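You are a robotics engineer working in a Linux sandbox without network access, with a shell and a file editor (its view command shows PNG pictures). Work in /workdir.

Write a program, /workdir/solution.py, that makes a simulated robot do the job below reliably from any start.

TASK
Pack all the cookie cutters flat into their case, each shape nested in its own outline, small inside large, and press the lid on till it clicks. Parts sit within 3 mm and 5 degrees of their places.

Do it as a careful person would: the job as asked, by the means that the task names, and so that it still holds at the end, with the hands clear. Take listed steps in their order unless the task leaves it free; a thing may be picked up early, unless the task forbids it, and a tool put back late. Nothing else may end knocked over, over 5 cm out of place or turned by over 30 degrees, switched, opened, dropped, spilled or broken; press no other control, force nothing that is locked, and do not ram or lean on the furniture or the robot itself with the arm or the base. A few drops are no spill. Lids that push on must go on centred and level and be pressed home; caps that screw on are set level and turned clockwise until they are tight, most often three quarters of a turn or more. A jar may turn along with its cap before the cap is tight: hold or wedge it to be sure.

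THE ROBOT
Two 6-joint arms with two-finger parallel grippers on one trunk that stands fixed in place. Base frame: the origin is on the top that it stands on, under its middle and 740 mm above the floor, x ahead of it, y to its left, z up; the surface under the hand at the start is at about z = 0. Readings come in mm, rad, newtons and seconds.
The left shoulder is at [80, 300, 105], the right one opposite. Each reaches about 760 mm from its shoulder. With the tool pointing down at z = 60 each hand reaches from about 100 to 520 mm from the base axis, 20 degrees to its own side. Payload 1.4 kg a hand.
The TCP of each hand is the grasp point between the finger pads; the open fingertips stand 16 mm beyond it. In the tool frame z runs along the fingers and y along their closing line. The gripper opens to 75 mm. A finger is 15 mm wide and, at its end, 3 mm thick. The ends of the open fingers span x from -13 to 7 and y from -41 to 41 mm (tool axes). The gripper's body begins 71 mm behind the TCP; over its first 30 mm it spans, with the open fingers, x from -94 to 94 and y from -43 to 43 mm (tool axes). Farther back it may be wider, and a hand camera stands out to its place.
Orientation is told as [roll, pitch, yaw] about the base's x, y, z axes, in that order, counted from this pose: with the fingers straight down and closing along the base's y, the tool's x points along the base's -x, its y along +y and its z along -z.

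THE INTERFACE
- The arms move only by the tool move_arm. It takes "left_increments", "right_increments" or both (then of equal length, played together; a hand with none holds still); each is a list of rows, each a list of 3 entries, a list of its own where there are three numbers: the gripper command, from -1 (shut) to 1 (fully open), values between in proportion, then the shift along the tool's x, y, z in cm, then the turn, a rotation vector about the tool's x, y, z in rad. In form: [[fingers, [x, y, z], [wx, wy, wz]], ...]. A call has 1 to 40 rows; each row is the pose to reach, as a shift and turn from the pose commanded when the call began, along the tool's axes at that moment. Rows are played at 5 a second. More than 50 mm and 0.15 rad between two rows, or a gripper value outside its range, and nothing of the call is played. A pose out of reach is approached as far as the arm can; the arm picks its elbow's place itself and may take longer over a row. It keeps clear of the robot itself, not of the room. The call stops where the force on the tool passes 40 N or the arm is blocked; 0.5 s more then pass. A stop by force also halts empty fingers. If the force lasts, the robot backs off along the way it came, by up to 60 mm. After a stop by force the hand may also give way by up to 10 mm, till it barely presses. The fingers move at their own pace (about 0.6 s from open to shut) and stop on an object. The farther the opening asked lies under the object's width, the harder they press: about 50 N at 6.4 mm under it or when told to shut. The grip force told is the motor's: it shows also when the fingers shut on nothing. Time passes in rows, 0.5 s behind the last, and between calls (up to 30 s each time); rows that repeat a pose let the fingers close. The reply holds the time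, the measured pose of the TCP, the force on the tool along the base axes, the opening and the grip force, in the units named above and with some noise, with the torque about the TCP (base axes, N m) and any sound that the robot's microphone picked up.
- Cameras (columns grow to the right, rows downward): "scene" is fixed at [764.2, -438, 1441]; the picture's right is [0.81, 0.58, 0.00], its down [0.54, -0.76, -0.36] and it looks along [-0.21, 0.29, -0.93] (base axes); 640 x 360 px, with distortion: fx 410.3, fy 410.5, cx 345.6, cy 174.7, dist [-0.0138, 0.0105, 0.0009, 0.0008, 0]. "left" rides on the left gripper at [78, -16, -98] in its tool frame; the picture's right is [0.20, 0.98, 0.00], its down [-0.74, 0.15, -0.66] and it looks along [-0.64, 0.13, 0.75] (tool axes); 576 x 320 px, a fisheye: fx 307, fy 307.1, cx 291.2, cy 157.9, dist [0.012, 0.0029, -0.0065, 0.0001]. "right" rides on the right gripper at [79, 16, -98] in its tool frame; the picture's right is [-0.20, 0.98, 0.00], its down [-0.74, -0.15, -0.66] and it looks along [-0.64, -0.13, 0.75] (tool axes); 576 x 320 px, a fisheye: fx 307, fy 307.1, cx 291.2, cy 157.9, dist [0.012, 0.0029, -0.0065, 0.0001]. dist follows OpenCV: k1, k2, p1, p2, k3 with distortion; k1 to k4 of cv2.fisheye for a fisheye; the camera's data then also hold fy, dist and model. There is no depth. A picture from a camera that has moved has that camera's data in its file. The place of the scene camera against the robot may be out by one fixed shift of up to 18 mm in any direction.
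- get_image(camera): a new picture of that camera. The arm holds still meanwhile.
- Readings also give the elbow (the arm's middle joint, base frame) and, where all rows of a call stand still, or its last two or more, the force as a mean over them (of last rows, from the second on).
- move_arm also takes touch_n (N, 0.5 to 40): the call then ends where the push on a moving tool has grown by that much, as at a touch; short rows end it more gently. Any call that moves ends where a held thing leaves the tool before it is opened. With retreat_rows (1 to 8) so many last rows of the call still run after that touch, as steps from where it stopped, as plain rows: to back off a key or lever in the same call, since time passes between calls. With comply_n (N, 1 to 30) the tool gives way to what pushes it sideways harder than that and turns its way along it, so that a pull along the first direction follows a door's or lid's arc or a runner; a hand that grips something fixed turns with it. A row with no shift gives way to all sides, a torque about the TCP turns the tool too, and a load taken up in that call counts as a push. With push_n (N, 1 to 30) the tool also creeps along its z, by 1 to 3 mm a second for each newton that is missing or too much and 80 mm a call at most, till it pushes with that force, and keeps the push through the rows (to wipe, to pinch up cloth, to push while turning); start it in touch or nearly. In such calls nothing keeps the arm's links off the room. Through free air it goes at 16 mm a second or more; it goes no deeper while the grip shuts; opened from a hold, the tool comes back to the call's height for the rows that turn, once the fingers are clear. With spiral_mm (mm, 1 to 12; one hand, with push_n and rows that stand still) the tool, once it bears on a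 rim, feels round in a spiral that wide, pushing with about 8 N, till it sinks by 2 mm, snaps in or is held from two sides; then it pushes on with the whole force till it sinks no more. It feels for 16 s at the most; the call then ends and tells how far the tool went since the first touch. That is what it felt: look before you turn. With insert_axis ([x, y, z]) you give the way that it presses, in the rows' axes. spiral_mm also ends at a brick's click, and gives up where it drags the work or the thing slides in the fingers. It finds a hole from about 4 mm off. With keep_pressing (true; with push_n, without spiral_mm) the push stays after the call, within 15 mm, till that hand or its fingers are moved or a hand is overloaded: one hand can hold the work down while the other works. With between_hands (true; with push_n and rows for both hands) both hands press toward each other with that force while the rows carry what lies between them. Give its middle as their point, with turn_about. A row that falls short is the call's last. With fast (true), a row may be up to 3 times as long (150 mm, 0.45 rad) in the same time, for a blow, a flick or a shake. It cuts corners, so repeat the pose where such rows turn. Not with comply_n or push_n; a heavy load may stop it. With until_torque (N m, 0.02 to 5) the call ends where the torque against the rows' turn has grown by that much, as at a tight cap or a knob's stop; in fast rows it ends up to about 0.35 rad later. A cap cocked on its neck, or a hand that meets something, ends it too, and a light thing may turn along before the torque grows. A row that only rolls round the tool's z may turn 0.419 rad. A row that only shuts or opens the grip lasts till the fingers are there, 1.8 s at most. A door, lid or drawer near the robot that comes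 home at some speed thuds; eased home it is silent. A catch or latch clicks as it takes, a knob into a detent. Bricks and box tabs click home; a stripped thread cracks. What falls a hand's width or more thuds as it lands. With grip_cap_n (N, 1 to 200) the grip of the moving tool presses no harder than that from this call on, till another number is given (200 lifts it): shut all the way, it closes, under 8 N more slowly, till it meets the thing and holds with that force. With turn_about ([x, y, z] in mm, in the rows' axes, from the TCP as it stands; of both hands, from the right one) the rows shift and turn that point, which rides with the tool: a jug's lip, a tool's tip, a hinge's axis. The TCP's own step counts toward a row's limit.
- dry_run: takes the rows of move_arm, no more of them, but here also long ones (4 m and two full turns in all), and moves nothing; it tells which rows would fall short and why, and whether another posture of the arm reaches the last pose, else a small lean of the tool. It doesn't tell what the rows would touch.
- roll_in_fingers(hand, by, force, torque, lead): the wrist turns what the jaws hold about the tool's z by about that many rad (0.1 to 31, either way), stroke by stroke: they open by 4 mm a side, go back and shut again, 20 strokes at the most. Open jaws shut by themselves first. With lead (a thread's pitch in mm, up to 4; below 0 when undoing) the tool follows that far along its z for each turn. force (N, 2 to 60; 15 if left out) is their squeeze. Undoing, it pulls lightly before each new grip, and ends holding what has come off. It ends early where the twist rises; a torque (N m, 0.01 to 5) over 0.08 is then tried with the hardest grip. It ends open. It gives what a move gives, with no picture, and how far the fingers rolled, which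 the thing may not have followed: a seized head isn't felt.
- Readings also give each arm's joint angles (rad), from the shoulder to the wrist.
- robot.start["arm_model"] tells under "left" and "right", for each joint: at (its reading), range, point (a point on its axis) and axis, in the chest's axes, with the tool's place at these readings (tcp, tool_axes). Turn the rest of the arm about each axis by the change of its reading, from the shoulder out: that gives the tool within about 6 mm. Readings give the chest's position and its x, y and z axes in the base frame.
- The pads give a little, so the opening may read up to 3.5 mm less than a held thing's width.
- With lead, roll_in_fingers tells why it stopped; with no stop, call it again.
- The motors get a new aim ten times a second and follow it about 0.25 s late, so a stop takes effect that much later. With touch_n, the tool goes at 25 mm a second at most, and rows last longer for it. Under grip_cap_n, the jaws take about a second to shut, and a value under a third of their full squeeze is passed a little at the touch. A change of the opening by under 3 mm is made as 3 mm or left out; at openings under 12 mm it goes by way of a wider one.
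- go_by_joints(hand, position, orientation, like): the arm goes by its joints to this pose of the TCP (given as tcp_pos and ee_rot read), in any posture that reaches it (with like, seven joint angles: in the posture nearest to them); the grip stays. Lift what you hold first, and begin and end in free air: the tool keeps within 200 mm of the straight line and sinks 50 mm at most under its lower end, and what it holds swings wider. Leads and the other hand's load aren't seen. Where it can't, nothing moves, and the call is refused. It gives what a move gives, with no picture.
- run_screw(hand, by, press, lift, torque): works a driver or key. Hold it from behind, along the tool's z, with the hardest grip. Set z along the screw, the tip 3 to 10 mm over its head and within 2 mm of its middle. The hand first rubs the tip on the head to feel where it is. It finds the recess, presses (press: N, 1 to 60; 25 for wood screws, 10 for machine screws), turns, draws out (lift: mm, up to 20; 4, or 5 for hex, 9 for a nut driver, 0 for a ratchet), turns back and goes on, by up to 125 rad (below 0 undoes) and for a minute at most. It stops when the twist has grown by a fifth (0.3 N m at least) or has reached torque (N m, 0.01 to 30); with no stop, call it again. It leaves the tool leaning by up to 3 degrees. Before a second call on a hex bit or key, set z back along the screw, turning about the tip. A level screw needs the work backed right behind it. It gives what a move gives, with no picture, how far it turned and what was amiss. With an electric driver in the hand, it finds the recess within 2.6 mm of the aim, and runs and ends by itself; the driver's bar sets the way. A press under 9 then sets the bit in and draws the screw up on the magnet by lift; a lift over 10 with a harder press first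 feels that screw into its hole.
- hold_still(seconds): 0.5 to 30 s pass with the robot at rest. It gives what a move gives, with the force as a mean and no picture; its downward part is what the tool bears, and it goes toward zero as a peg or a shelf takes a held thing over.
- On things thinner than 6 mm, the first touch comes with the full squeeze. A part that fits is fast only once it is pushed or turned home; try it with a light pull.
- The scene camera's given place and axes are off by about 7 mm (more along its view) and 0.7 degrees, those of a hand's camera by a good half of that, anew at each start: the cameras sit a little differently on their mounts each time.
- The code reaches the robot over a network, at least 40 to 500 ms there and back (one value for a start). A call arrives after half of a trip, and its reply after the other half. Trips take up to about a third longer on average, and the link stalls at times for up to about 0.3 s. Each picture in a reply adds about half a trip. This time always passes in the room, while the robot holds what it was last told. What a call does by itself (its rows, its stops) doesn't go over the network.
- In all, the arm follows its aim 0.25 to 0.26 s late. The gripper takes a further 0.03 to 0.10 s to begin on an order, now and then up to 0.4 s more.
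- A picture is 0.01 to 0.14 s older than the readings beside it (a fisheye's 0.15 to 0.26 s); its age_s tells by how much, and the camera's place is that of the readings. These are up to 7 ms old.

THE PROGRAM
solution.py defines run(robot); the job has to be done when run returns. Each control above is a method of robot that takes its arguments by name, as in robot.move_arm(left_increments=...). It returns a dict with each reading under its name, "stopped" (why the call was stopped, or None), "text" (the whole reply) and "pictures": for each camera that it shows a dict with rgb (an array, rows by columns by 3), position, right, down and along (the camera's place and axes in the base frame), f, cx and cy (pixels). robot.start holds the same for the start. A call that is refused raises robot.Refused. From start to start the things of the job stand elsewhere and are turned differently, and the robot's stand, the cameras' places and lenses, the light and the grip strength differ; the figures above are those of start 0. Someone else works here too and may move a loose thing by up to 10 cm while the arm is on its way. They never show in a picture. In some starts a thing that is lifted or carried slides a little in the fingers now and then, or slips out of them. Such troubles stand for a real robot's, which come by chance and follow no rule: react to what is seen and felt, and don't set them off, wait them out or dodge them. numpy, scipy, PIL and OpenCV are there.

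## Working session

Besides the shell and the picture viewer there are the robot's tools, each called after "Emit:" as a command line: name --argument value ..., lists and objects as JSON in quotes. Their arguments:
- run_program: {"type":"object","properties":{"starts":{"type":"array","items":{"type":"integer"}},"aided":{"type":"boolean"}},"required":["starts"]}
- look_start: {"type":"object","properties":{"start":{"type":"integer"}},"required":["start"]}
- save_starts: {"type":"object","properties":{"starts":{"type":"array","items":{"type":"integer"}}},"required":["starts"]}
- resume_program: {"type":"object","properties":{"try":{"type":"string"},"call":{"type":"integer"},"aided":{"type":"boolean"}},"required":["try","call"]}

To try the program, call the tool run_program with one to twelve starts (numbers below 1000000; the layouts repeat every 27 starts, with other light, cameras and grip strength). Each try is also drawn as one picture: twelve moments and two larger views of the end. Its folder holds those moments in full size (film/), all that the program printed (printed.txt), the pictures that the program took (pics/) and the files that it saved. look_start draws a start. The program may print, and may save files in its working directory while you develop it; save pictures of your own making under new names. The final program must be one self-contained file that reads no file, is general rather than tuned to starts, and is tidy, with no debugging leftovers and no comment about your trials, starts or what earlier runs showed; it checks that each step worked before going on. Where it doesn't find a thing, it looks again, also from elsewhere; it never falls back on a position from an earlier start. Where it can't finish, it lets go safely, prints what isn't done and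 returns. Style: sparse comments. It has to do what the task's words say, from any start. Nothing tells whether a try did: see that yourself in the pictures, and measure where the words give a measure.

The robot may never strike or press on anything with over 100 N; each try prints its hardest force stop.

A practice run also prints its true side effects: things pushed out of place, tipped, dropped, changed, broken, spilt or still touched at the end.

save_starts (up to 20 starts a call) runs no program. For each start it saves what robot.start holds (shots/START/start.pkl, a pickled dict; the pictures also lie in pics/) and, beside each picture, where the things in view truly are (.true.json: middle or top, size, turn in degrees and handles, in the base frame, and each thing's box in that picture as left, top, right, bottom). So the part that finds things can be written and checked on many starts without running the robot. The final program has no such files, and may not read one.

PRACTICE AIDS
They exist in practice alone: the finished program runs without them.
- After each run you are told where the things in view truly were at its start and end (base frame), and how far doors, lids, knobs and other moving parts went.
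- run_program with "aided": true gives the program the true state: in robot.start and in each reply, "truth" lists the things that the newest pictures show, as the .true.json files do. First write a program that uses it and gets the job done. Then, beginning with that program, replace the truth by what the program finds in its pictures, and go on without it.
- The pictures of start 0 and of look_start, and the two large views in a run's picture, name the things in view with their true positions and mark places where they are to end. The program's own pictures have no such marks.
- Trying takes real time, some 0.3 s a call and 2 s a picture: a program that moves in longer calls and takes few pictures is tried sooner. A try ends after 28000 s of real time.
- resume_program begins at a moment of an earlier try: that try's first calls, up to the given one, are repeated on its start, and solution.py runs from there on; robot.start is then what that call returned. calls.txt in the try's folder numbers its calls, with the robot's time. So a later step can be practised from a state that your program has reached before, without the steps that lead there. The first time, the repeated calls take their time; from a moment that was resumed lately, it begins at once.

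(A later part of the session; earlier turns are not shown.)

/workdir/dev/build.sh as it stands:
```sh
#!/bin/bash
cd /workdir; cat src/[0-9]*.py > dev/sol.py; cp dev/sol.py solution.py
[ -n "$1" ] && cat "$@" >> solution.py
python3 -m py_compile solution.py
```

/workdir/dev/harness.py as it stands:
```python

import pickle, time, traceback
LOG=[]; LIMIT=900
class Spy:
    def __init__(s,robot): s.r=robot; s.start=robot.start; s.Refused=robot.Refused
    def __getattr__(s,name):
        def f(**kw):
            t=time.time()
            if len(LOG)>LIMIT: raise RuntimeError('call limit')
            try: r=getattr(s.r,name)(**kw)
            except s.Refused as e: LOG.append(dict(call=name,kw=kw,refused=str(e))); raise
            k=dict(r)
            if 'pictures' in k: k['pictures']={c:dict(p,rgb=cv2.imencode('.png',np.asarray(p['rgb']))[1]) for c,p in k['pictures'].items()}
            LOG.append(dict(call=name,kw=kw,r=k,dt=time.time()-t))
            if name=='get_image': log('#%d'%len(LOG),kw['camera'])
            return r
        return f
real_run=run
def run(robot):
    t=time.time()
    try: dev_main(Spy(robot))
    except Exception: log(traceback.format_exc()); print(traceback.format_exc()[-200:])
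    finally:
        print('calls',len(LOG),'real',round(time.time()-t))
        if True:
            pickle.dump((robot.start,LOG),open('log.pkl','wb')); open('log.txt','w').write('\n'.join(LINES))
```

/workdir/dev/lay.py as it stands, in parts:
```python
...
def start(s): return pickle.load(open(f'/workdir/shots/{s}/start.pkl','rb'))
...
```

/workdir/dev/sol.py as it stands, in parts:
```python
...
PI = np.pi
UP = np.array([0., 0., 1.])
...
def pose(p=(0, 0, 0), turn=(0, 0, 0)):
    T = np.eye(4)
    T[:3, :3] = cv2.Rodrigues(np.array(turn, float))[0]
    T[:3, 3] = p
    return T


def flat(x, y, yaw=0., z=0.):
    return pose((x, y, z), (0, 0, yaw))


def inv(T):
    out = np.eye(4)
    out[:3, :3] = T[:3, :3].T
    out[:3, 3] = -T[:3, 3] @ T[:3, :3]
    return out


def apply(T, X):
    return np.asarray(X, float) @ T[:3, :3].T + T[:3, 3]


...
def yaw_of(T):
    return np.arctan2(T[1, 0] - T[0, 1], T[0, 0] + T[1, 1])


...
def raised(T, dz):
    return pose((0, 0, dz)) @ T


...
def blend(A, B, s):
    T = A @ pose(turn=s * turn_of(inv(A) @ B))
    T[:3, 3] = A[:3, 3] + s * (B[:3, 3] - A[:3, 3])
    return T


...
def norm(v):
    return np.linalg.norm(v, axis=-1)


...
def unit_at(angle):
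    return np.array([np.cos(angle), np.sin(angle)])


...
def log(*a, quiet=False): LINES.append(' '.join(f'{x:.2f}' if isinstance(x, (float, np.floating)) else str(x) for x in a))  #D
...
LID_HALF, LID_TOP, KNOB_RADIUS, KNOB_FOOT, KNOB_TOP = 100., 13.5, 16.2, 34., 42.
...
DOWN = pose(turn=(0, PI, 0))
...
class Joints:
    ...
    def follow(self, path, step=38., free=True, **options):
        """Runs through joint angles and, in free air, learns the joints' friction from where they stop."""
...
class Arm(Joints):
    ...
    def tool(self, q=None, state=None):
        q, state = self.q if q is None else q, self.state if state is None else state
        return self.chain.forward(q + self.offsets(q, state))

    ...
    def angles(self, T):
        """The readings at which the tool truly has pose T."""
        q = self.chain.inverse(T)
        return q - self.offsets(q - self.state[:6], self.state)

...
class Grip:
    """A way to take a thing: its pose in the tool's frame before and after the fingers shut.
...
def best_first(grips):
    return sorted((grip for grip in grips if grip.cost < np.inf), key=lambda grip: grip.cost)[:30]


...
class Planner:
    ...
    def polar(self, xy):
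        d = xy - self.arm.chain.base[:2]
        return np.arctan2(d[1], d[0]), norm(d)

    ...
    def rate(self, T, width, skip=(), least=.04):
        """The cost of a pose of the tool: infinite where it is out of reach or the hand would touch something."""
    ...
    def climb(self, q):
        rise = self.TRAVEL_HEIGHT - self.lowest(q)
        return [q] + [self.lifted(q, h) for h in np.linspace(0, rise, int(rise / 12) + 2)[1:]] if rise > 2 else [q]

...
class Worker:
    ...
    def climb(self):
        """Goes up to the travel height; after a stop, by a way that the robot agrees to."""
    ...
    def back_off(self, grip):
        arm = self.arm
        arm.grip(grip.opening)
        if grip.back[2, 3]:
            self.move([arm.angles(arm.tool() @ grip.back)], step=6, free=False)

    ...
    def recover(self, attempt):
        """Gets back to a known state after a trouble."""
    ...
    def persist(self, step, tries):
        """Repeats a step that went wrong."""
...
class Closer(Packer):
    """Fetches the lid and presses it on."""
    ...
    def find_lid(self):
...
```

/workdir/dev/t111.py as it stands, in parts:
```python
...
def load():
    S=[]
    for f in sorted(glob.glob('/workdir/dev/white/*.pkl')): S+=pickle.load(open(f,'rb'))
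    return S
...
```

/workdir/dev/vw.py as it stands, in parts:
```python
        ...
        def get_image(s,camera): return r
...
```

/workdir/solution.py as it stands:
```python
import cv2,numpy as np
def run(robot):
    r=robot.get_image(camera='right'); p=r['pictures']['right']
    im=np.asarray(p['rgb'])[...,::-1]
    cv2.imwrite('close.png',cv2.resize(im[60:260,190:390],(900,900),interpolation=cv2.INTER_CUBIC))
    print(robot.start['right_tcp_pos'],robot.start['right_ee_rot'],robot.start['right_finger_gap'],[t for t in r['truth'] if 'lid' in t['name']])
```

Emit:
resume_program --try "058_start2" --call 51 --aided true

```text
start 2: the program ran to its end; ended at 75 s after 1 calls; force stops 0; side effects: cc lid is still touched; picture: runs/059_start2/film.png
truly, at the start (base frame, mm): large star cutter middle [250.0, 119.0, 11.0], turned -176.0 degrees; medium star cutter middle [527.0, 11.0, 11.0], turned -171.0 degrees; small star cutter middle [562.0, -84.0, 11.0], turned -107.0 degrees; large heart cutter middle [358.0, -500.0, 11.0], turned -63.0 degrees; medium heart cutter middle [327.0, 0.0, 11.0], turned -99.0 degrees; small heart cutter middle [349.0, -369.0, 11.0], turned 28.0 degrees; large round cutter middle [699.0, -522.0, 11.0], turned 41.0 degrees; medium round cutter middle [218.0, -321.0, 11.0], turned 50.0 degrees; small round cutter middle [497.0, -611.0, 11.0], turned -85.0 degrees; tiny round cutter middle [243.0, -214.0, 11.0], turned 21.0 degrees; large square cutter middle [526.0, -408.0, 11.0], turned 173.0 degrees; medium square cutter middle [208.0, -66.0, 11.0], turned -147.0 degrees; small square cutter middle [434.0, 27.0, 11.0], turned -71.0 degrees; cutter case lid middle [742.0, -263.0, 21.0],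 turned 69.0 degrees; cookie cutter case middle [438.0, -198.0, 18.0], turned -45.0 degrees
truly, at the end (base frame, mm): large star cutter middle [250.0, 119.0, 11.0], turned -176.0 degrees; medium star cutter middle [527.0, 11.0, 11.0], turned -171.0 degrees; small star cutter middle [562.0, -84.0, 11.0], turned -107.0 degrees; large heart cutter middle [358.0, -500.0, 11.0], turned -63.0 degrees; medium heart cutter middle [327.0, 0.0, 11.0], turned -99.0 degrees; small heart cutter middle [349.0, -369.0, 11.0], turned 28.0 degrees; large round cutter middle [699.0, -522.0, 11.0], turned 41.0 degrees; small round cutter middle [497.0, -611.0, 11.0], turned -85.0 degrees; tiny round cutter middle [243.0, -214.0, 11.0], turned 21.0 degrees; large square cutter middle [526.0, -408.0, 11.0], turned 173.0 degrees; medium square cutter middle [208.0, -66.0, 11.0], turned -147.0 degrees; small square cutter middle [434.0, 27.0, 11.0], turned -71.0 degrees; cutter case lid middle [751.0, -263.0, 21.0], turned 69.0 degrees; cookie cutter case middle [438.0, -198.0, 18.0], turned -45.0 degrees
[734.2, -268.0, 36.5] [1.288, 0.019, -1.511] 17.4 [{'name': 'cutter case lid', 'centre': [751.0, -263.0, 21.0], 'size': [200.0, 200.0, 42.0], 'yaw': 69.0, 'tilt': 0, 'foot_top_z': [0.0, 42.0], 'handles': [[751.0, -263.0, 35.0]]}]
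```

View /workdir/runs/059_start2/close.png

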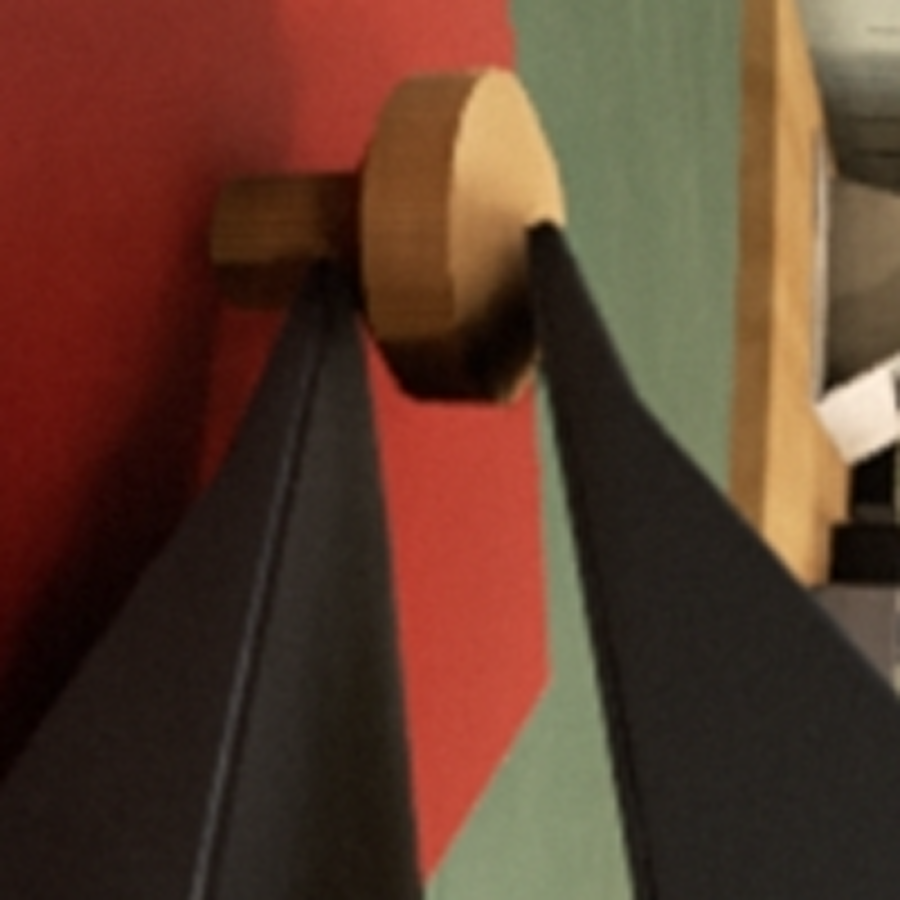

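```bash
cd /workdir; cat > dev/m9.py <<'E'
LIMIT=800
def lid_truth(job):
    r=job.robot.get_image(camera='scene')
    return next(((np.array(t['centre']),t['tilt']) for t in r['truth'] if 'lid' in t['name']),(np.zeros(3),-1))
def dev_main(robot):
    global print
    import builtins; say=builtins.print; print=lambda *a:None
    job=Closer(robot); job.persist(job.prepare,3); table=job.table; res=[]
    lid=job.find_lid()
    arm,plan=job.arm,job.plan
    V=[(f,t,h) for t in (1.32,1.22,1.1) for h in (0,-4) for f in (7,20)]
    rng=np.random.default_rng(int(abs(robot.start['left_tcp_pos'][2])*10))
    for k in list(rng.permutation(12))+list(rng.permutation(12))[:6]:
        force,tilt,h=V[k]; lift=3
        def pinches():
            place=lid.place; swing=plan.polar(place[:2,3])[0]; found=[]
            for side in (-1,1):
                T=(flat(0,0,swing-yaw_of(place))@pose((-3,0,KNOB_FOOT+4+h),(0,-tilt,0))@DOWN@flat(0,0,side*PI/2,-16))
                found.append(Grip(plan.rate(raised(place@T,6),26,['lid'],.025),inv(T),15,26,back=pose(-32*UP)))
            return best_first(found)
        try:
            table.loose=[]
            lid=job.find_lid()
            grip=job.reach(lid,pinches,job.see_lid)
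            if grip is None: res.append('none'); continue
            t0=lid_truth(job); q3=arm.q[2]; z0=arm.tool()[2,3]
            arm.grip(0,grip_cap_n=force); w0=arm.width
            t1=lid_truth(job); T0=arm.tool()
            swing,reach=plan.polar(lid.place[:2,3]); way=np.r_[unit_at(swing),0]
            if w0>8:
                arm.follow([arm.angles(pose(-way*40*s+UP*lift*min(1,3*s))@T0) for s in np.linspace(0,1,7)[1:]],step=16,free=False)
            w1=arm.width; T1=arm.tool(); t2=lid_truth(job)
            log('TRIAL',force,tilt,h,'q3',q3,'gap',w0,w1,'close',(t1[0]-t0[0])@way,t1[1],T0[2,3]-z0,'z',apply(T0,(0,0,16))[2]-lid.place[2,3],'tool',(T1-T0)[:3,3]@way,(T1-T0)[2,3],'lid',(t2[0]-t1[0])@way,t2[0][2],t2[1])
            res.append(f'{w1:.0f}')
            if w1>8 and reach<725:
                back=flat(*way[:2]*(-(t2[0]-t0[0])@way+(T1-T0)[:3,3]@way))@T0
                arm.follow([arm.angles(blend(T1,back,s)) for s in (.33,.66,1)],step=16,free=False)
            job.back_off(grip); job.climb()
        except Trouble as e:
            log('TROUBLE',e); res.append('T'); job.recover(1)
    print=say; print(' '.join(res))
E
dev/build.sh dev/harness.py dev/m9.py
```

```text
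(no output)
```

Emit:
run_program --starts '[234,23,52,221,289,46]' --aided true

```text
start 234: the program ran to its end; ended at 706 s after 502 calls; force stops 0; side effects: none; picture: runs/060_start234/film.png
truly, at the start (base frame, mm): large star cutter middle [231.0, 137.0, 11.0], turned 44.0 degrees; medium star cutter middle [278.0, -13.0, 11.0], turned -159.0 degrees; small star cutter middle [176.0, -198.0, 11.0], turned -86.0 degrees; large heart cutter middle [472.0, -417.0, 11.0], turned -52.0 degrees; medium heart cutter middle [195.0, -97.0, 11.0], turned 177.0 degrees; small heart cutter middle [345.0, -386.0, 11.0], turned 53.0 degrees; large round cutter middle [398.0, -620.0, 11.0], turned -126.0 degrees; medium round cutter middle [531.0, -85.0, 11.0], turned 167.0 degrees; small round cutter middle [642.0, -481.0, 11.0], turned 45.0 degrees; tiny round cutter middle [105.0, 20.0, 11.0], turned 124.0 degrees; large square cutter middle [526.0, -490.0, 11.0], turned 63.0 degrees; medium square cutter middle [242.0, -342.0, 11.0], turned 175.0 degrees; small square cutter middle [407.0, -18.0, 11.0], turned -28.0 degrees; cutter case lid middle [733.0, -230.0, 21.0], turned -120.0 degrees; cookie cutter case middle [403.0, -233.0, 18.0], turned -45.0 degrees
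truly, at the end (base frame, mm): large star cutter middle [231.0, 137.0, 11.0], turned 44.0 degrees; medium star cutter middle [278.0, -13.0, 11.0], turned -159.0 degrees; small star cutter middle [176.0, -198.0, 11.0], turned -86.0 degrees; large heart cutter middle [472.0, -417.0, 11.0], turned -52.0 degrees; medium heart cutter middle [195.0, -97.0, 11.0], turned 177.0 degrees; small heart cutter middle [345.0, -386.0, 11.0], turned 53.0 degrees; large round cutter middle [398.0, -620.0, 11.0], turned -126.0 degrees; medium round cutter middle [531.0, -85.0, 11.0], turned 167.0 degrees; small round cutter middle [642.0, -481.0, 11.0], turned 45.0 degrees; tiny round cutter middle [105.0, 20.0, 11.0], turned 124.0 degrees; large square cutter middle [526.0, -490.0, 11.0], turned 63.0 degrees; medium square cutter middle [242.0, -342.0, 11.0], turned 175.0 degrees; small square cutter middle [407.0, -18.0, 11.0], turned -28.0 degrees; cutter case lid middle [768.0, -228.0, 21.0], turned -142.0 degrees; cookie cutter case middle [403.0, -233.0, 18.0], turned -45.0 degrees
1 0 18 0 0 18 17 18 17 0 17 16 18 17 0 16 0 16
calls 502 real 649

start 23: the program ran to its end; ended at 724 s after 505 calls; force stops 0; side effects: none; picture: runs/060_start23/film.png
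truly, at the start (base frame, mm): large star cutter middle [177.0, 65.0, 11.0], turned 7.0 degrees; medium star cutter middle [204.0, -61.0, 11.0], turned 83.0 degrees; small star cutter middle [214.0, -148.0, 11.0], turned 144.0 degrees; large heart cutter middle [540.0, -544.0, 11.0], turned 43.0 degrees; medium heart cutter middle [274.0, 13.0, 11.0], turned 59.0 degrees; small heart cutter middle [269.0, -303.0, 11.0], turned -57.0 degrees; large round cutter middle [352.0, -370.0, 11.0], turned 169.0 degrees; medium round cutter middle [471.0, 6.0, 11.0], turned 111.0 degrees; small round cutter middle [653.0, -450.0, 11.0], turned 0.0 degrees; tiny round cutter middle [94.0, -45.0, 11.0], turned -60.0 degrees; large square cutter middle [483.0, -462.0, 11.0], turned 106.0 degrees; medium square cutter middle [316.0, -91.0, 11.0], turned 94.0 degrees; small square cutter middle [267.0, 137.0, 11.0], turned -169.0 degrees; cutter case lid middle [756.0, -276.0, 21.0], turned -28.0 degrees; cookie cutter case middle [438.0, -198.0, 18.0], turned -45.0 degrees
truly, at the end (base frame, mm): large star cutter middle [177.0, 65.0, 11.0], turned 7.0 degrees; medium star cutter middle [204.0, -61.0, 11.0], turned 83.0 degrees; small star cutter middle [214.0, -148.0, 11.0], turned 144.0 degrees; large heart cutter middle [540.0, -544.0, 11.0], turned 43.0 degrees; medium heart cutter middle [274.0, 13.0, 11.0], turned 59.0 degrees; small heart cutter middle [269.0, -303.0, 11.0], turned -57.0 degrees; large round cutter middle [352.0, -370.0, 11.0], turned 169.0 degrees; medium round cutter middle [471.0, 6.0, 11.0], turned 111.0 degrees; small round cutter middle [653.0, -450.0, 11.0], turned 0.0 degrees; tiny round cutter middle [94.0, -45.0, 11.0], turned -60.0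 degrees; large square cutter middle [483.0, -462.0, 11.0], turned 106.0 degrees; medium square cutter middle [316.0, -91.0, 11.0], turned 94.0 degrees; small square cutter middle [267.0, 137.0, 11.0], turned -169.0 degrees; cutter case lid middle [788.0, -276.0, 21.0], turned -44.0 degrees; cookie cutter case middle [438.0, -198.0, 18.0], turned -45.0 degrees
0 0 18 18 17 15 0 0 18 0 0 17 0 18 17 0 17 0
calls 505 real 655

start 52: the program ran to its end; ended at 712 s after 478 calls; force stops 0; side effects: none; picture: runs/060_start52/film.png
truly, at the start (base frame, mm): large star cutter middle [169.0, 221.0, 11.0], turned -61.0 degrees; medium star cutter middle [460.0, 205.0, 11.0], turned 67.0 degrees; small star cutter middle [265.0, -248.0, 11.0], turned 66.0 degrees; large heart cutter middle [487.0, -303.0, 11.0], turned 59.0 degrees; medium heart cutter middle [386.0, 104.0, 11.0], turned -82.0 degrees; small heart cutter middle [183.0, -138.0, 11.0], turned -25.0 degrees; large round cutter middle [414.0, -377.0, 11.0], turned -128.0 degrees; medium round cutter middle [103.0, -7.0, 11.0], turned -138.0 degrees; small round cutter middle [558.0, -461.0, 11.0], turned 39.0 degrees; tiny round cutter middle [312.0, 145.0, 11.0], turned 52.0 degrees; large square cutter middle [258.0, 11.0, 11.0], turned -17.0 degrees; medium square cutter middle [455.0, -3.0, 11.0], turned -121.0 degrees; small square cutter middle [502.0, 81.0, 11.0], turned -151.0 degrees; cutter case lid middle [759.0, -208.0, 21.0], turned 85.0 degrees; cookie cutter case middle [368.0, -127.0, 18.0], turned -45.0 degrees
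truly, at the end (base frame, mm): large star cutter middle [169.0, 221.0, 11.0], turned -61.0 degrees; medium star cutter middle [460.0, 205.0, 11.0], turned 67.0 degrees; large heart cutter middle [487.0, -303.0, 11.0], turned 59.0 degrees; medium heart cutter middle [386.0, 104.0, 11.0], turned -82.0 degrees; small heart cutter middle [183.0, -138.0, 11.0], turned -25.0 degrees; large round cutter middle [414.0, -377.0, 11.0], turned -128.0 degrees; medium round cutter middle [103.0, -7.0, 11.0], turned -138.0 degrees; small round cutter middle [558.0, -461.0, 11.0], turned 39.0 degrees; tiny round cutter middle [312.0, 145.0, 11.0], turned 52.0 degrees; large square cutter middle [258.0, 11.0, 11.0], turned -17.0 degrees; medium square cutter middle [455.0, -3.0, 11.0], turned -121.0 degrees; small square cutter middle [502.0, 81.0, 11.0], turned -151.0 degrees; cutter case lid middle [737.0, -208.0, 21.0], turned 78.0 degrees; cookie cutter case middle [368.0, -127.0, 18.0], turned -45.0 degrees
16 17 18 18 18 16 17 0 16 18 17 18 0 18 0 0 18 17
calls 478 real 675

start 221: the program ran to its end; ended at 660 s after 406 calls; force stops 0; side effects: none; picture: runs/060_start221/film.png
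truly, at the start (base frame, mm): large star cutter middle [104.0, 96.0, 11.0], turned -38.0 degrees; medium star cutter middle [197.0, 108.0, 11.0], turned -48.0 degrees; small star cutter middle [428.0, 202.0, 11.0], turned -29.0 degrees; large heart cutter middle [293.0, -328.0, 11.0], turned 124.0 degrees; medium heart cutter middle [220.0, 12.0, 11.0], turned 4.0 degrees; small heart cutter middle [535.0, -23.0, 11.0], turned -62.0 degrees; large round cutter middle [380.0, -513.0, 11.0], turned 33.0 degrees; medium round cutter middle [214.0, -285.0, 11.0], turned -39.0 degrees; small round cutter middle [544.0, -289.0, 11.0], turned -28.0 degrees; tiny round cutter middle [146.0, -239.0, 11.0], turned -107.0 degrees; large square cutter middle [598.0, -428.0, 11.0], turned -106.0 degrees; medium square cutter middle [60.0, -142.0, 11.0], turned 44.0 degrees; small square cutter middle [457.0, 77.0, 11.0], turned 118.0 degrees; cutter case lid middle [721.0, -90.0, 21.0], turned 75.0 degrees; cookie cutter case middle [368.0, -127.0, 18.0], turned -45.0 degrees
truly, at the end (base frame, mm): large star cutter middle [104.0, 96.0, 11.0], turned -38.0 degrees; medium star cutter middle [197.0, 108.0, 11.0], turned -48.0 degrees; small star cutter middle [428.0, 202.0, 11.0], turned -29.0 degrees; large heart cutter middle [293.0, -328.0, 11.0], turned 124.0 degrees; medium heart cutter middle [220.0, 12.0, 11.0], turned 4.0 degrees; small heart cutter middle [535.0, -23.0, 11.0], turned -62.0 degrees; large round cutter middle [380.0, -513.0, 11.0], turned 33.0 degrees; small round cutter middle [544.0, -289.0, 11.0], turned -28.0 degrees; tiny round cutter middle [146.0, -239.0, 11.0], turned -107.0 degrees; large square cutter middle [598.0, -428.0, 11.0],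 turned -106.0 degrees; medium square cutter middle [60.0, -142.0, 11.0], turned 44.0 degrees; small square cutter middle [457.0, 77.0, 11.0], turned 118.0 degrees; cutter case lid middle [811.0, -66.0, 21.0], turned 82.0 degrees; cookie cutter case middle [368.0, -127.0, 18.0], turned -45.0 degrees
18 0 0 0 0 0 0 0 0 0 0 0 none 0 none none none none
calls 406 real 579

start 289: the program ran to its end; ended at 506 s after 370 calls; force stops 0; side effects: none; picture: runs/060_start289/film.png
truly, at the start (base frame, mm): large star cutter middle [340.0, 56.0, 11.0], turned 60.0 degrees; medium star cutter middle [474.0, 26.0, 11.0], turned -96.0 degrees; small star cutter middle [210.0, -12.0, 11.0], turned 170.0 degrees; large heart cutter middle [277.0, -318.0, 11.0], turned -135.0 degrees; medium heart cutter middle [194.0, 195.0, 11.0], turned -22.0 degrees; small heart cutter middle [377.0, -399.0, 11.0], turned -112.0 degrees; large round cutter middle [527.0, -457.0, 11.0], turned -2.0 degrees; medium round cutter middle [70.0, -103.0, 11.0], turned 85.0 degrees; small round cutter middle [441.0, -291.0, 11.0], turned 57.0 degrees; tiny round cutter middle [89.0, 97.0, 11.0], turned 27.0 degrees; large square cutter middle [512.0, -340.0, 11.0], turned 36.0 degrees; medium square cutter middle [135.0, -161.0, 11.0], turned 70.0 degrees; small square cutter middle [552.0, -23.0, 11.0], turned -9.0 degrees; cutter case lid middle [706.0, -102.0, 21.0], turned -140.0 degrees; cookie cutter case middle [368.0, -127.0, 18.0], turned -45.0 degrees
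truly, at the end (base frame, mm): large star cutter middle [340.0, 56.0, 11.0], turned 60.0 degrees; medium star cutter middle [474.0, 26.0, 11.0], turned -96.0 degrees; small star cutter middle [210.0, -12.0, 11.0], turned 170.0 degrees; medium heart cutter middle [194.0, 195.0, 11.0], turned -22.0 degrees; small heart cutter middle [377.0, -399.0, 11.0], turned -112.0 degrees; large round cutter middle [527.0, -457.0, 11.0], turned -2.0 degrees; medium round cutter middle [70.0, -103.0, 11.0], turned 85.0 degrees; small round cutter middle [441.0, -291.0, 11.0], turned 57.0 degrees; tiny round cutter middle [89.0, 97.0, 11.0], turned 27.0 degrees; large square cutter middle [512.0, -340.0, 11.0], turned 36.0 degrees; medium square cutter middle [135.0, -161.0, 11.0], turned 70.0 degrees; small square cutter middle [552.0, -23.0, 11.0], turned -9.0 degrees; cutter case lid middle [815.0, -70.0, 21.0], turned -142.0 degrees; cookie cutter case middle [368.0, -127.0, 18.0], turned -45.0 degrees
18 17 18 0 0 18 16 0 0 0 0 0 none none none none none none
calls 370 real 480

start 46: the program ran to its end; ended at 664 s after 482 calls; force stops 0; side effects: none; picture: runs/060_start46/film.png
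truly, at the start (base frame, mm): large star cutter middle [340.0, 56.0, 11.0], turned 60.0 degrees; medium star cutter middle [474.0, 26.0, 11.0], turned -96.0 degrees; small star cutter middle [210.0, -12.0, 11.0], turned 170.0 degrees; large heart cutter middle [277.0, -318.0, 11.0], turned -135.0 degrees; medium heart cutter middle [194.0, 195.0, 11.0], turned -22.0 degrees; small heart cutter middle [377.0, -399.0, 11.0], turned -112.0 degrees; large round cutter middle [527.0, -457.0, 11.0], turned -2.0 degrees; medium round cutter middle [70.0, -103.0, 11.0], turned 85.0 degrees; small round cutter middle [441.0, -291.0, 11.0], turned 57.0 degrees; tiny round cutter middle [89.0, 97.0, 11.0], turned 27.0 degrees; large square cutter middle [512.0, -340.0, 11.0], turned 36.0 degrees; medium square cutter middle [135.0, -161.0, 11.0], turned 70.0 degrees; small square cutter middle [552.0, -23.0, 11.0], turned -9.0 degrees; cutter case lid middle [706.0, -102.0, 21.0], turned -140.0 degrees; cookie cutter case middle [368.0, -127.0, 18.0], turned -45.0 degrees
truly, at the end (base frame, mm): large star cutter middle [340.0, 56.0, 11.0], turned 60.0 degrees; medium star cutter middle [474.0, 26.0, 11.0], turned -96.0 degrees; small star cutter middle [210.0, -12.0, 11.0], turned 170.0 degrees; medium heart cutter middle [194.0, 195.0, 11.0], turned -22.0 degrees; small heart cutter middle [377.0, -399.0, 11.0], turned -112.0 degrees; large round cutter middle [527.0, -457.0, 11.0], turned -2.0 degrees; medium round cutter middle [70.0, -103.0, 11.0], turned 85.0 degrees; small round cutter middle [441.0, -291.0, 11.0], turned 57.0 degrees; tiny round cutter middle [89.0, 97.0, 11.0], turned 27.0 degrees; large square cutter middle [512.0, -340.0, 11.0], turned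 36.0 degrees; medium square cutter middle [135.0, -161.0, 11.0], turned 70.0 degrees; small square cutter middle [552.0, -23.0, 11.0], turned -9.0 degrees; cutter case lid middle [735.0, -107.0, 21.0], turned -160.0 degrees; cookie cutter case middle [368.0, -127.0, 18.0], turned -45.0 degrees
18 18 18 17 17 18 17 17 17 17 16 17 17 17 17 18 17 17
calls 482 real 646
```

```bash
cd /workdir; for s in 234 23 52 221 289 46; do echo == $s; grep -h "^TRIAL" runs/060_start$s/log.txt | cut -c7-130 | sort -k2,2 -k3,3 -k1,1n | sed 's/\.00//g'; done
```

```text
== 234
7 1.10 -4 q3 0.94 gap 18.20 18 close 3.95 0 2.87 z 36.65 tool -37.96 3.39 lid -37.33 21 0
7 1.10 -4 q3 1.20 gap 18.50 0 close 3.95 0 2.89 z 36.29 tool -31.95 0.05 lid -9.20 21 0
20 1.10 -4 q3 1.30 gap 18.20 18 close 3.95 0 2.71 z 36.05 tool -39.53 2.69 lid -38.63 21 0
7 1.10 0 q3 1.32 gap 18.50 18.20 close 2.96 0 2.78 z 36.69 tool -39.03 2.51 lid -37.48 21 0
20 1.10 0 q3 1.23 gap 18.20 18 close 2.96 0 2.18 z 36.49 tool -38.70 2.64 lid -37.64 21 0
7 1.22 -4 q3 1.28 gap 17.50 0 close 3.95 0 3.43 z 35.56 tool -39.89 5.22 lid -25.48 21 0
20 1.22 -4 q3 1.03 gap 17.30 17 close 2.97 0 3.49 z 35.97 tool -37.61 2.68 lid -36.65 21 0
20 1.22 -4 q3 1.49 gap 17 1 close 0.12 0 3.34 z 39.21 tool -37.21 -0.26 lid -9.01 21 0
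7 1.22 0 q3 1.27 gap 17.50 0 close 0.99 0 -0.78 z 34.82 tool -38.97 6.85 lid -26.43 21 0
7 1.22 0 q3 1.33 gap 17.50 17.30 close 1.97 0 2.41 z 35.82 tool -38.99 2.68 lid -36.66 21 0
20 1.22 0 q3 1.37 gap 17.30 16.80 close 1.97 0 0.71 z 36.25 tool -40.48 2.67 lid -38.79 21 0
7 1.32 -4 q3 1.38 gap 16.80 16.80 close 1.97 0 0.38 z 36.30 tool -39.47 3.18 lid -38.83 21 0
20 1.32 -4 q3 1.11 gap 16.80 16.30 close 1.98 0 2.67 z 36.19 tool -40.13 3.30 lid -38.62 21 0
20 1.32 -4 q3 1.43 gap 16.30 0 close 4.11 0 1.62 z 36.81 tool -24.69 0.33 lid 3.12 21 0
7 1.32 0 q3 1.34 gap 16.10 15.80 close 3.95 0 0.24 z 37.15 tool -38.52 2.74 lid -38 21 0
7 1.32 0 q3 1.46 gap 15.80 15.60 close 4.96 0 1.86 z 37.38 tool -40.05 2.17 lid -40.06 21 0
20 1.32 0 q3 1.32 gap 0 0 close 14.86 0 1.75 z 39.25 tool 0 0 lid 0 21 0
20 1.32 0 q3 1.57 gap 15.40 0 close 6.08 0 2.71 z 38.33 tool -27.24 -1.90 lid 4.10 21 0
== 23
7 1.10 -4 q3 1.01 gap 18.60 15 close 3.95 0 3.63 z 36.87 tool -38.55 2.55 lid -32.06 21 0
20 1.10 -4 q3 1.07 gap 18.20 17.90 close 3 0 2.76 z 36.73 tool -38.84 1.25 lid -37.10 21 0
7 1.10 0 q3 1.07 gap 18.40 0 close 2 0 0.95 z 36.66 tool -30.47 -2.32 lid -10.04 21 0
7 1.10 0 q3 1.09 gap 18.40 17.90 close 3 0 2.91 z 36.79 tool -38.60 1.02 lid -36.14 21 0
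20 1.10 0 q3 1.04 gap 18.40 17.90 close 3 0 3.38 z 36.81 tool -38.91 1.10 lid -37.16 21 0
20 1.10 0 q3 1.06 gap 18.40 17.90 close 3 0 3.14 z 36.72 tool -38.89 1.35 lid -37.15 21 0
7 1.22 -4 q3 1.16 gap 17.20 17 close 4 0 4.15 z 37.12 tool -39.23 1.16 lid -38.01 21 0
7 1.22 -4 q3 1.19 gap 17.50 17.20 close 3.99 0 3.82 z 37.15 tool -40.44 1.10 lid -39 21 0
20 1.22 -4 q3 1.04 gap 17.20 17 close 3.05 0 3.27 z 36.95 tool -39.60 1.34 lid -37.95 21 0
20 1.22 -4 q3 1.07 gap 15.90 0.50 close 5.99 0 4.10 z 37.27 tool -20.24 -3.63 lid 1.05 21 0
7 1.22 0 q3 1.09 gap 17.50 0 close 3 0 3.73 z 37.83 tool -40.20 -1.36 lid -19.98 21 0
20 1.22 0 q3 1.10 gap 17.50 0 close 3 0 3.30 z 37.68 tool -36.32 1.05 lid -6.99 21 0
7 1.32 -4 q3 1.18 gap 17 0 close 2 0 1.12 z 36.63 tool -26.66 0.38 lid -3 21 0
7 1.32 -4 q3 1.28 gap 16.80 16.60 close 2 0 1.31 z 36.68 tool -39.50 1.22 lid -37.86 21 0
20 1.32 -4 q3 1.26 gap 16.60 0 close 2 0 1.05 z 36.55 tool -25.64 2.37 lid -1 21 0
20 1.32 -4 q3 1.34 gap 14.70 0 close 5.99 0 3.47 z 37.54 tool -21.92 1.50 lid 2 21 0
7 1.32 0 q3 1.24 gap 17 0 close 2 0 0.27 z 36.89 tool -33.91 2.95 lid -10.95 21 0
20 1.32 0 q3 1.31 gap 16.80 0 close 2 0 1.26 z 37.20 tool -29.27 1.99 lid 0 21 0
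== 52
7 1.10 -4 q3 1.05 gap 18.20 18.20 close 3.98 0 3.61 z 36.68 tool -39.19 0.87 lid -37.44 21 0
20 1.10 -4 q3 1.09 gap 18.20 17.90 close 2.98 0 2.91 z 36.60 tool -39.50 0.78 lid -37.54 21 0
20 1.10 -4 q3 1.24 gap 18.20 18.20 close 4.09 0 3.06 z 37.13 tool -39.17 0.70 lid -38.43 21 0
7 1.10 0 q3 1.16 gap 18.60 18.20 close 4.09 0 2.67 z 36.90 tool -39.86 0.90 lid -38.54 21 0
7 1.10 0 q3 1.20 gap 18.60 18.20 close 3.09 0 3.45 z 36.95 tool -38.94 0.88 lid -36.52 21 0
20 1.10 0 q3 1.20 gap 18.20 17.90 close 4.08 0 3.26 z 36.93 tool -40.03 0.93 lid -38.51 21 0
7 1.22 -4 q3 1.05 gap 17.50 17.50 close 4.08 0 3.43 z 36.96 tool -39.86 0.96 lid -38.63 21 0
20 1.22 -4 q3 1.27 gap 17.50 17.10 close 3.98 0 3.52 z 37.21 tool -39.11 0.93 lid -37.42 21 0
7 1.22 0 q3 1.13 gap 17.90 0 close 2.98 0 3.35 z 37.27 tool -38.77 6.34 lid -25.29 21 0
7 1.22 0 q3 1.17 gap 17.50 17.10 close 2.98 0 3.61 z 37.19 tool -40.58 0.89 lid -37.43 21 0
20 1.22 0 q3 1.29 gap 17.50 16.30 close 2.98 0 2.55 z 37.64 tool -39.68 0.68 lid -36.43 21 0
20 1.22 0 q3 1.32 gap 17.50 17.10 close 3.98 0 3.65 z 37.26 tool -40.23 0.82 lid -38.54 21 0
7 1.32 -4 q3 1.20 gap 17.10 16.30 close 1.99 0 1.03 z 36.74 tool -40.06 0.79 lid -37.60 21 0
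20 1.32 -4 q3 1.32 gap 16.70 0.40 close 1.99 0 1.75 z 36.59 tool -37.27 -1.32 lid -3.09 21 0
20 1.32 -4 q3 1.41 gap 16.70 0 close 3.09 0 2.10 z 36.40 tool -39.83 -0.60 lid -8.17 21 0
7 1.32 0 q3 1.17 gap 16.70 16.70 close 2.99 0 0.65 z 37.05 tool -40.38 0.57 lid -39.60 21 0
20 1.32 0 q3 1.28 gap 16.70 16.30 close 2.10 0 0.10 z 36.38 tool -40.03 1.05 lid -38.64 21 0
20 1.32 0 q3 1.34 gap 16.70 0 close 0.99 0 -2.18 z 34.52 tool -40.50 1.41 lid -15.25 21 0
== 221
7 1.10 -4 q3 0.46 gap 18.50 0 close 3.16 0 2.70 z 36.27 tool -4.10 7.04 lid 9.48 21 0
20 1.10 -4 q3 0.84 gap 17.90 0 close 3.16 0 2.80 z 36.53 tool -22.60 0.31 lid -2.49 21 0
7 1.10 0 q3 0.76 gap 18.50 0 close 4.12 0 2.92 z 37.33 tool -27.94 3.35 lid -9.20 21 0
20 1.10 0 q3 1.21 gap 18.40 18 close 2.20 0 1.86 z 36.30 tool -38.36 1.30 lid -36.97 21 0
7 1.22 -4 q3 1.28 gap 17.20 0 close 4.12 0 3.51 z 36.51 tool -34.78 -1.52 lid -7.57 21 0
20 1.22 -4 q3 0.97 gap 12.10 0 close 14.56 0 5.55 z 38.26 tool 0.24 1.40 lid 3.16 21 0
7 1.22 0 q3 0.89 gap 17.20 0 close 4.12 0 3.68 z 37.29 tool -35.57 -0.42 lid -19.25 21 0
20 1.22 0 q3 0.52 gap 17.20 0 close 3.16 0 1.50 z 37.09 tool -7.75 6.85 lid 6.32 21 0
7 1.32 -4 q3 1.14 gap 16 0 close 3.16 0 2.30 z 37.81 tool -19.24 0.04 lid -0.29 21 0
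20 1.32 -4 q3 1.32 gap 11.10 0 close 13.60 0 2.54 z 38.65 tool 1.29 3.10 lid 0.96 21 0
7 1.32 0 q3 0.47 gap 17 0 close 1.92 0 -1.02 z 36.42 tool -8.23 -3.89 lid 7.56 21 0
7 1.32 0 q3 1.03 gap 16.20 0 close 2.87 0 0.62 z 37.37 tool -21.51 -3.13 lid -3.16 21 0
20 1.32 0 q3 1.09 gap 16.80 0 close 0.96 0 0.05 z 36.56 tool -25.90 -2.72 lid -0.96 21 0
== 289
7 1.10 -4 q3 1.42 gap 18.30 18 close 4.11 0 2.97 z 36.28 tool -38.95 2.19 lid -38.59 21 0
20 1.10 -4 q3 1.25 gap 17.70 17.40 close 4.11 0 3.07 z 37.38 tool -38.96 2.34 lid -37.32 21 0
7 1.10 0 q3 1.20 gap 18.30 18.30 close 3.16 0 3.06 z 36.96 tool -38.96 1.78 lid -38.26 21 0
20 1.10 0 q3 1.06 gap 18 17.70 close 4.11 0 2.67 z 37.25 tool -39.29 2.07 lid -39.21 21 0
7 1.22 -4 q3 1.11 gap 8.70 0 close 16.45 0 6.51 z 40.03 tool 0.90 2.08 lid 1.90 21 0
20 1.22 -4 q3 1.13 gap 17.40 16.50 close 3.16 0 3.32 z 36.48 tool -39.29 2.49 lid -37.64 21 0
7 1.22 0 q3 1.23 gap 17.70 0 close 3.16 0 2.17 z 36.34 tool -20.26 -0.59 lid -2.53 21 0
20 1.22 0 q3 1.08 gap 17.40 0 close 3.16 0 2.95 z 37.63 tool -35.32 -3.01 lid -12.01 21 0
7 1.32 -4 q3 0.61 gap 16.80 0 close 2.21 0 2.24 z 36.93 tool -10.51 -2.39 lid 3.81 21 0
20 1.32 -4 q3 0.80 gap 16.50 0 close 2.21 0 2.80 z 37.49 tool -14.40 0.02 lid 1.90 21 0
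7 1.32 0 q3 0.93 gap 16.20 0 close 2.85 0 1.57 z 37.34 tool -18.92 -1.46 lid -3.16 21 0
20 1.32 0 q3 1.36 gap 16.80 0 close 2.21 0 0.33 z 36.84 tool -30.39 -1.76 lid 0 21 0
== 46
7 1.10 -4 q3 0.98 gap 18.50 18.30 close 4.12 0 3.49 z 36.46 tool -38.22 2.35 lid -36.99 21 0
7 1.10 -4 q3 1.42 gap 18.50 18.40 close 4.11 0 3.14 z 36.26 tool -37.91 1.79 lid -37.95 21 0
20 1.10 -4 q3 1.39 gap 18.10 18 close 3.80 0 2.75 z 36.77 tool -36.70 1.71 lid -36.04 21 0
7 1.10 0 q3 1.36 gap 18.60 18 close 3.80 0 2.93 z 37.07 tool -37.97 2.25 lid -36.35 21 0
20 1.10 0 q3 1.29 gap 18.40 18.10 close 4.11 0 3.51 z 37.63 tool -38.53 1.85 lid -38.56 21 0
7 1.22 -4 q3 1.32 gap 17.50 17.10 close 4.12 0 3.42 z 33.37 tool -39.57 2.63 lid -38.24 21 0
20 1.22 -4 q3 1.12 gap 17.30 17.10 close 4.12 0 3.78 z 33.74 tool -39.37 2.28 lid -38.89 21 0
20 1.22 -4 q3 1.37 gap 17.30 17.10 close 4.11 0 3.56 z 37.14 tool -39.42 2.13 lid -39.21 21 0
7 1.22 0 q3 1.07 gap 17.90 17.30 close 2.21 0 1.01 z 36.57 tool -40.78 2.32 lid -40.15 21 0
7 1.22 0 q3 1.41 gap 17.90 17.20 close 4.12 0 3.18 z 36.93 tool -39.81 2.12 lid -38.29 21 0
20 1.22 0 q3 1.33 gap 17.30 17.10 close 1.90 0 2.37 z 36.94 tool -40.97 1.85 lid -40.47 21 0
7 1.32 -4 q3 1.17 gap 17.10 17.10 close 1.90 0 2.05 z 36.76 tool -39.07 2.10 lid -39.21 21 0
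7 1.32 -4 q3 1.22 gap 17.10 16.90 close 2.21 0 1.35 z 38.06 tool -39.48 2.50 lid -38.29 21 0
20 1.32 -4 q3 1.08 gap 16.90 16.60 close 2.21 0 2 z 37.34 tool -39.93 2.53 lid -38.58 21 0
20 1.32 -4 q3 1.28 gap 16.80 16.30 close 1.26 0 0.55 z 36.91 tool -40.44 2.29 lid -39.88 21 0
7 1.32 0 q3 1.34 gap 17.20 17.10 close 1.26 0 -0.34 z 36.64 tool -39.40 2.01 lid -37.98 21 0
20 1.32 0 q3 1.30 gap 17.10 16.70 close 2.21 0 2.23 z 38.35 tool -39.96 1.98 lid -38.65 21 0
20 1.32 0 q3 1.51 gap 16.90 16.70 close 0.95 0 1.40 z 37.43 tool -39.91 1.99 lid -38.59 21 0
```

```bash
cd /workdir
cd dev; cat > t132.py <<'E'
import json,glob,numpy as np
R=lambda a:np.array([[np.cos(a),-np.sin(a)],[np.sin(a),np.cos(a)]])
B={'R':np.array([60,-300.]),'L':np.array([60,300.])}
for lay,extra in ((6,17),(0,18),(3,4),(26,0),(10,27)):
    t=[x for f in glob.glob(f'/workdir/shots/{lay}/pics/*scene*.true.json') for x in json.load(open(f)).get('things',[]) ] if 0 else None
    f=glob.glob(f'/workdir/shots/{lay}/**/*scene*.true.json',recursive=True)[0]; J=json.load(open(f)); J=J if isinstance(J,list) else next(v for v in J.values() if isinstance(v,list))
    l=[x for x in J if 'lid' in x['name']][0]; c0=np.array(l['centre'][:2])+[extra,0]; y0=np.radians(l['yaw'])
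    d0=min(np.linalg.norm(c0-b) for b in B.values()); out=[]
    for arm,b in B.items():
      for slant in (0,.25):
        best=(0,)
        for face in range(4):
          for s in np.arange(-85,86,10):
            for sg in (-1,1):
              c=c0.copy(); y=y0+face*np.pi/2; P=np.array([-100.,s]); f=R(sg*slant)@[1,0]
              for k in range(16):
                p=c+R(y)@P
                if np.linalg.norm(p-b)>762: break
                g=d0-min(np.linalg.norm(c-q) for q in B.values())
                if g>best[0]: best=(round(g),face,s,sg,k*5,round(np.linalg.norm(c0+R(y0+face*np.pi/2)@P-b)))
                c=c+5*R(y)@f; y+=5*(P[0]*f[1]-P[1]*f[0])/125**2
        out.append((arm,slant,best))
    print(lay,c0,l['yaw'],round(d0),out)
E
python3 t132.py
```

```text
6 [810.  60.] 30.0 787 [('R', 0, (0,)), ('R', 0.25, (0,)), ('L', 0, (0,)), ('L', 0.25, (0,))]
0 [ 823. -118.] 120.0 784 [('R', 0, (8, 0, np.int64(65), 1, 60, 759)), ('R', 0.25, (22, 0, np.int64(65), 1, 70, 759)), ('L', 0, (0,)), ('L', 0.25, (0,))]
3 [ 811. -121.] 89.0 772 [('R', 0, (8, 2, np.int64(-45), -1, 50, 761)), ('R', 0.25, (22, 2, np.int64(-45), -1, 75, 761)), ('L', 0, (6, 2, np.int64(-75), -1, 40, 749)), ('L', 0.25, (17, 2, np.int64(-75), -1, 60, 749))]
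26 [ 809. -181.] 135.0 758 [('R', 0, (28, 0, np.int64(85), 1, 75, 760)), ('R', 0.25, (42, 0, np.int64(85), 1, 75, 760)), ('L', 0, (0,)), ('L', 0.25, (0,))]
10 [ 818. -276.] 71.0 758 [('R', 0, (16, 2, np.int64(-45), -1, 70, 760)), ('R', 0.25, (30, 2, np.int64(-45), -1, 75, 760)), ('L', 0, (0,)), ('L', 0.25, (0,))]
```

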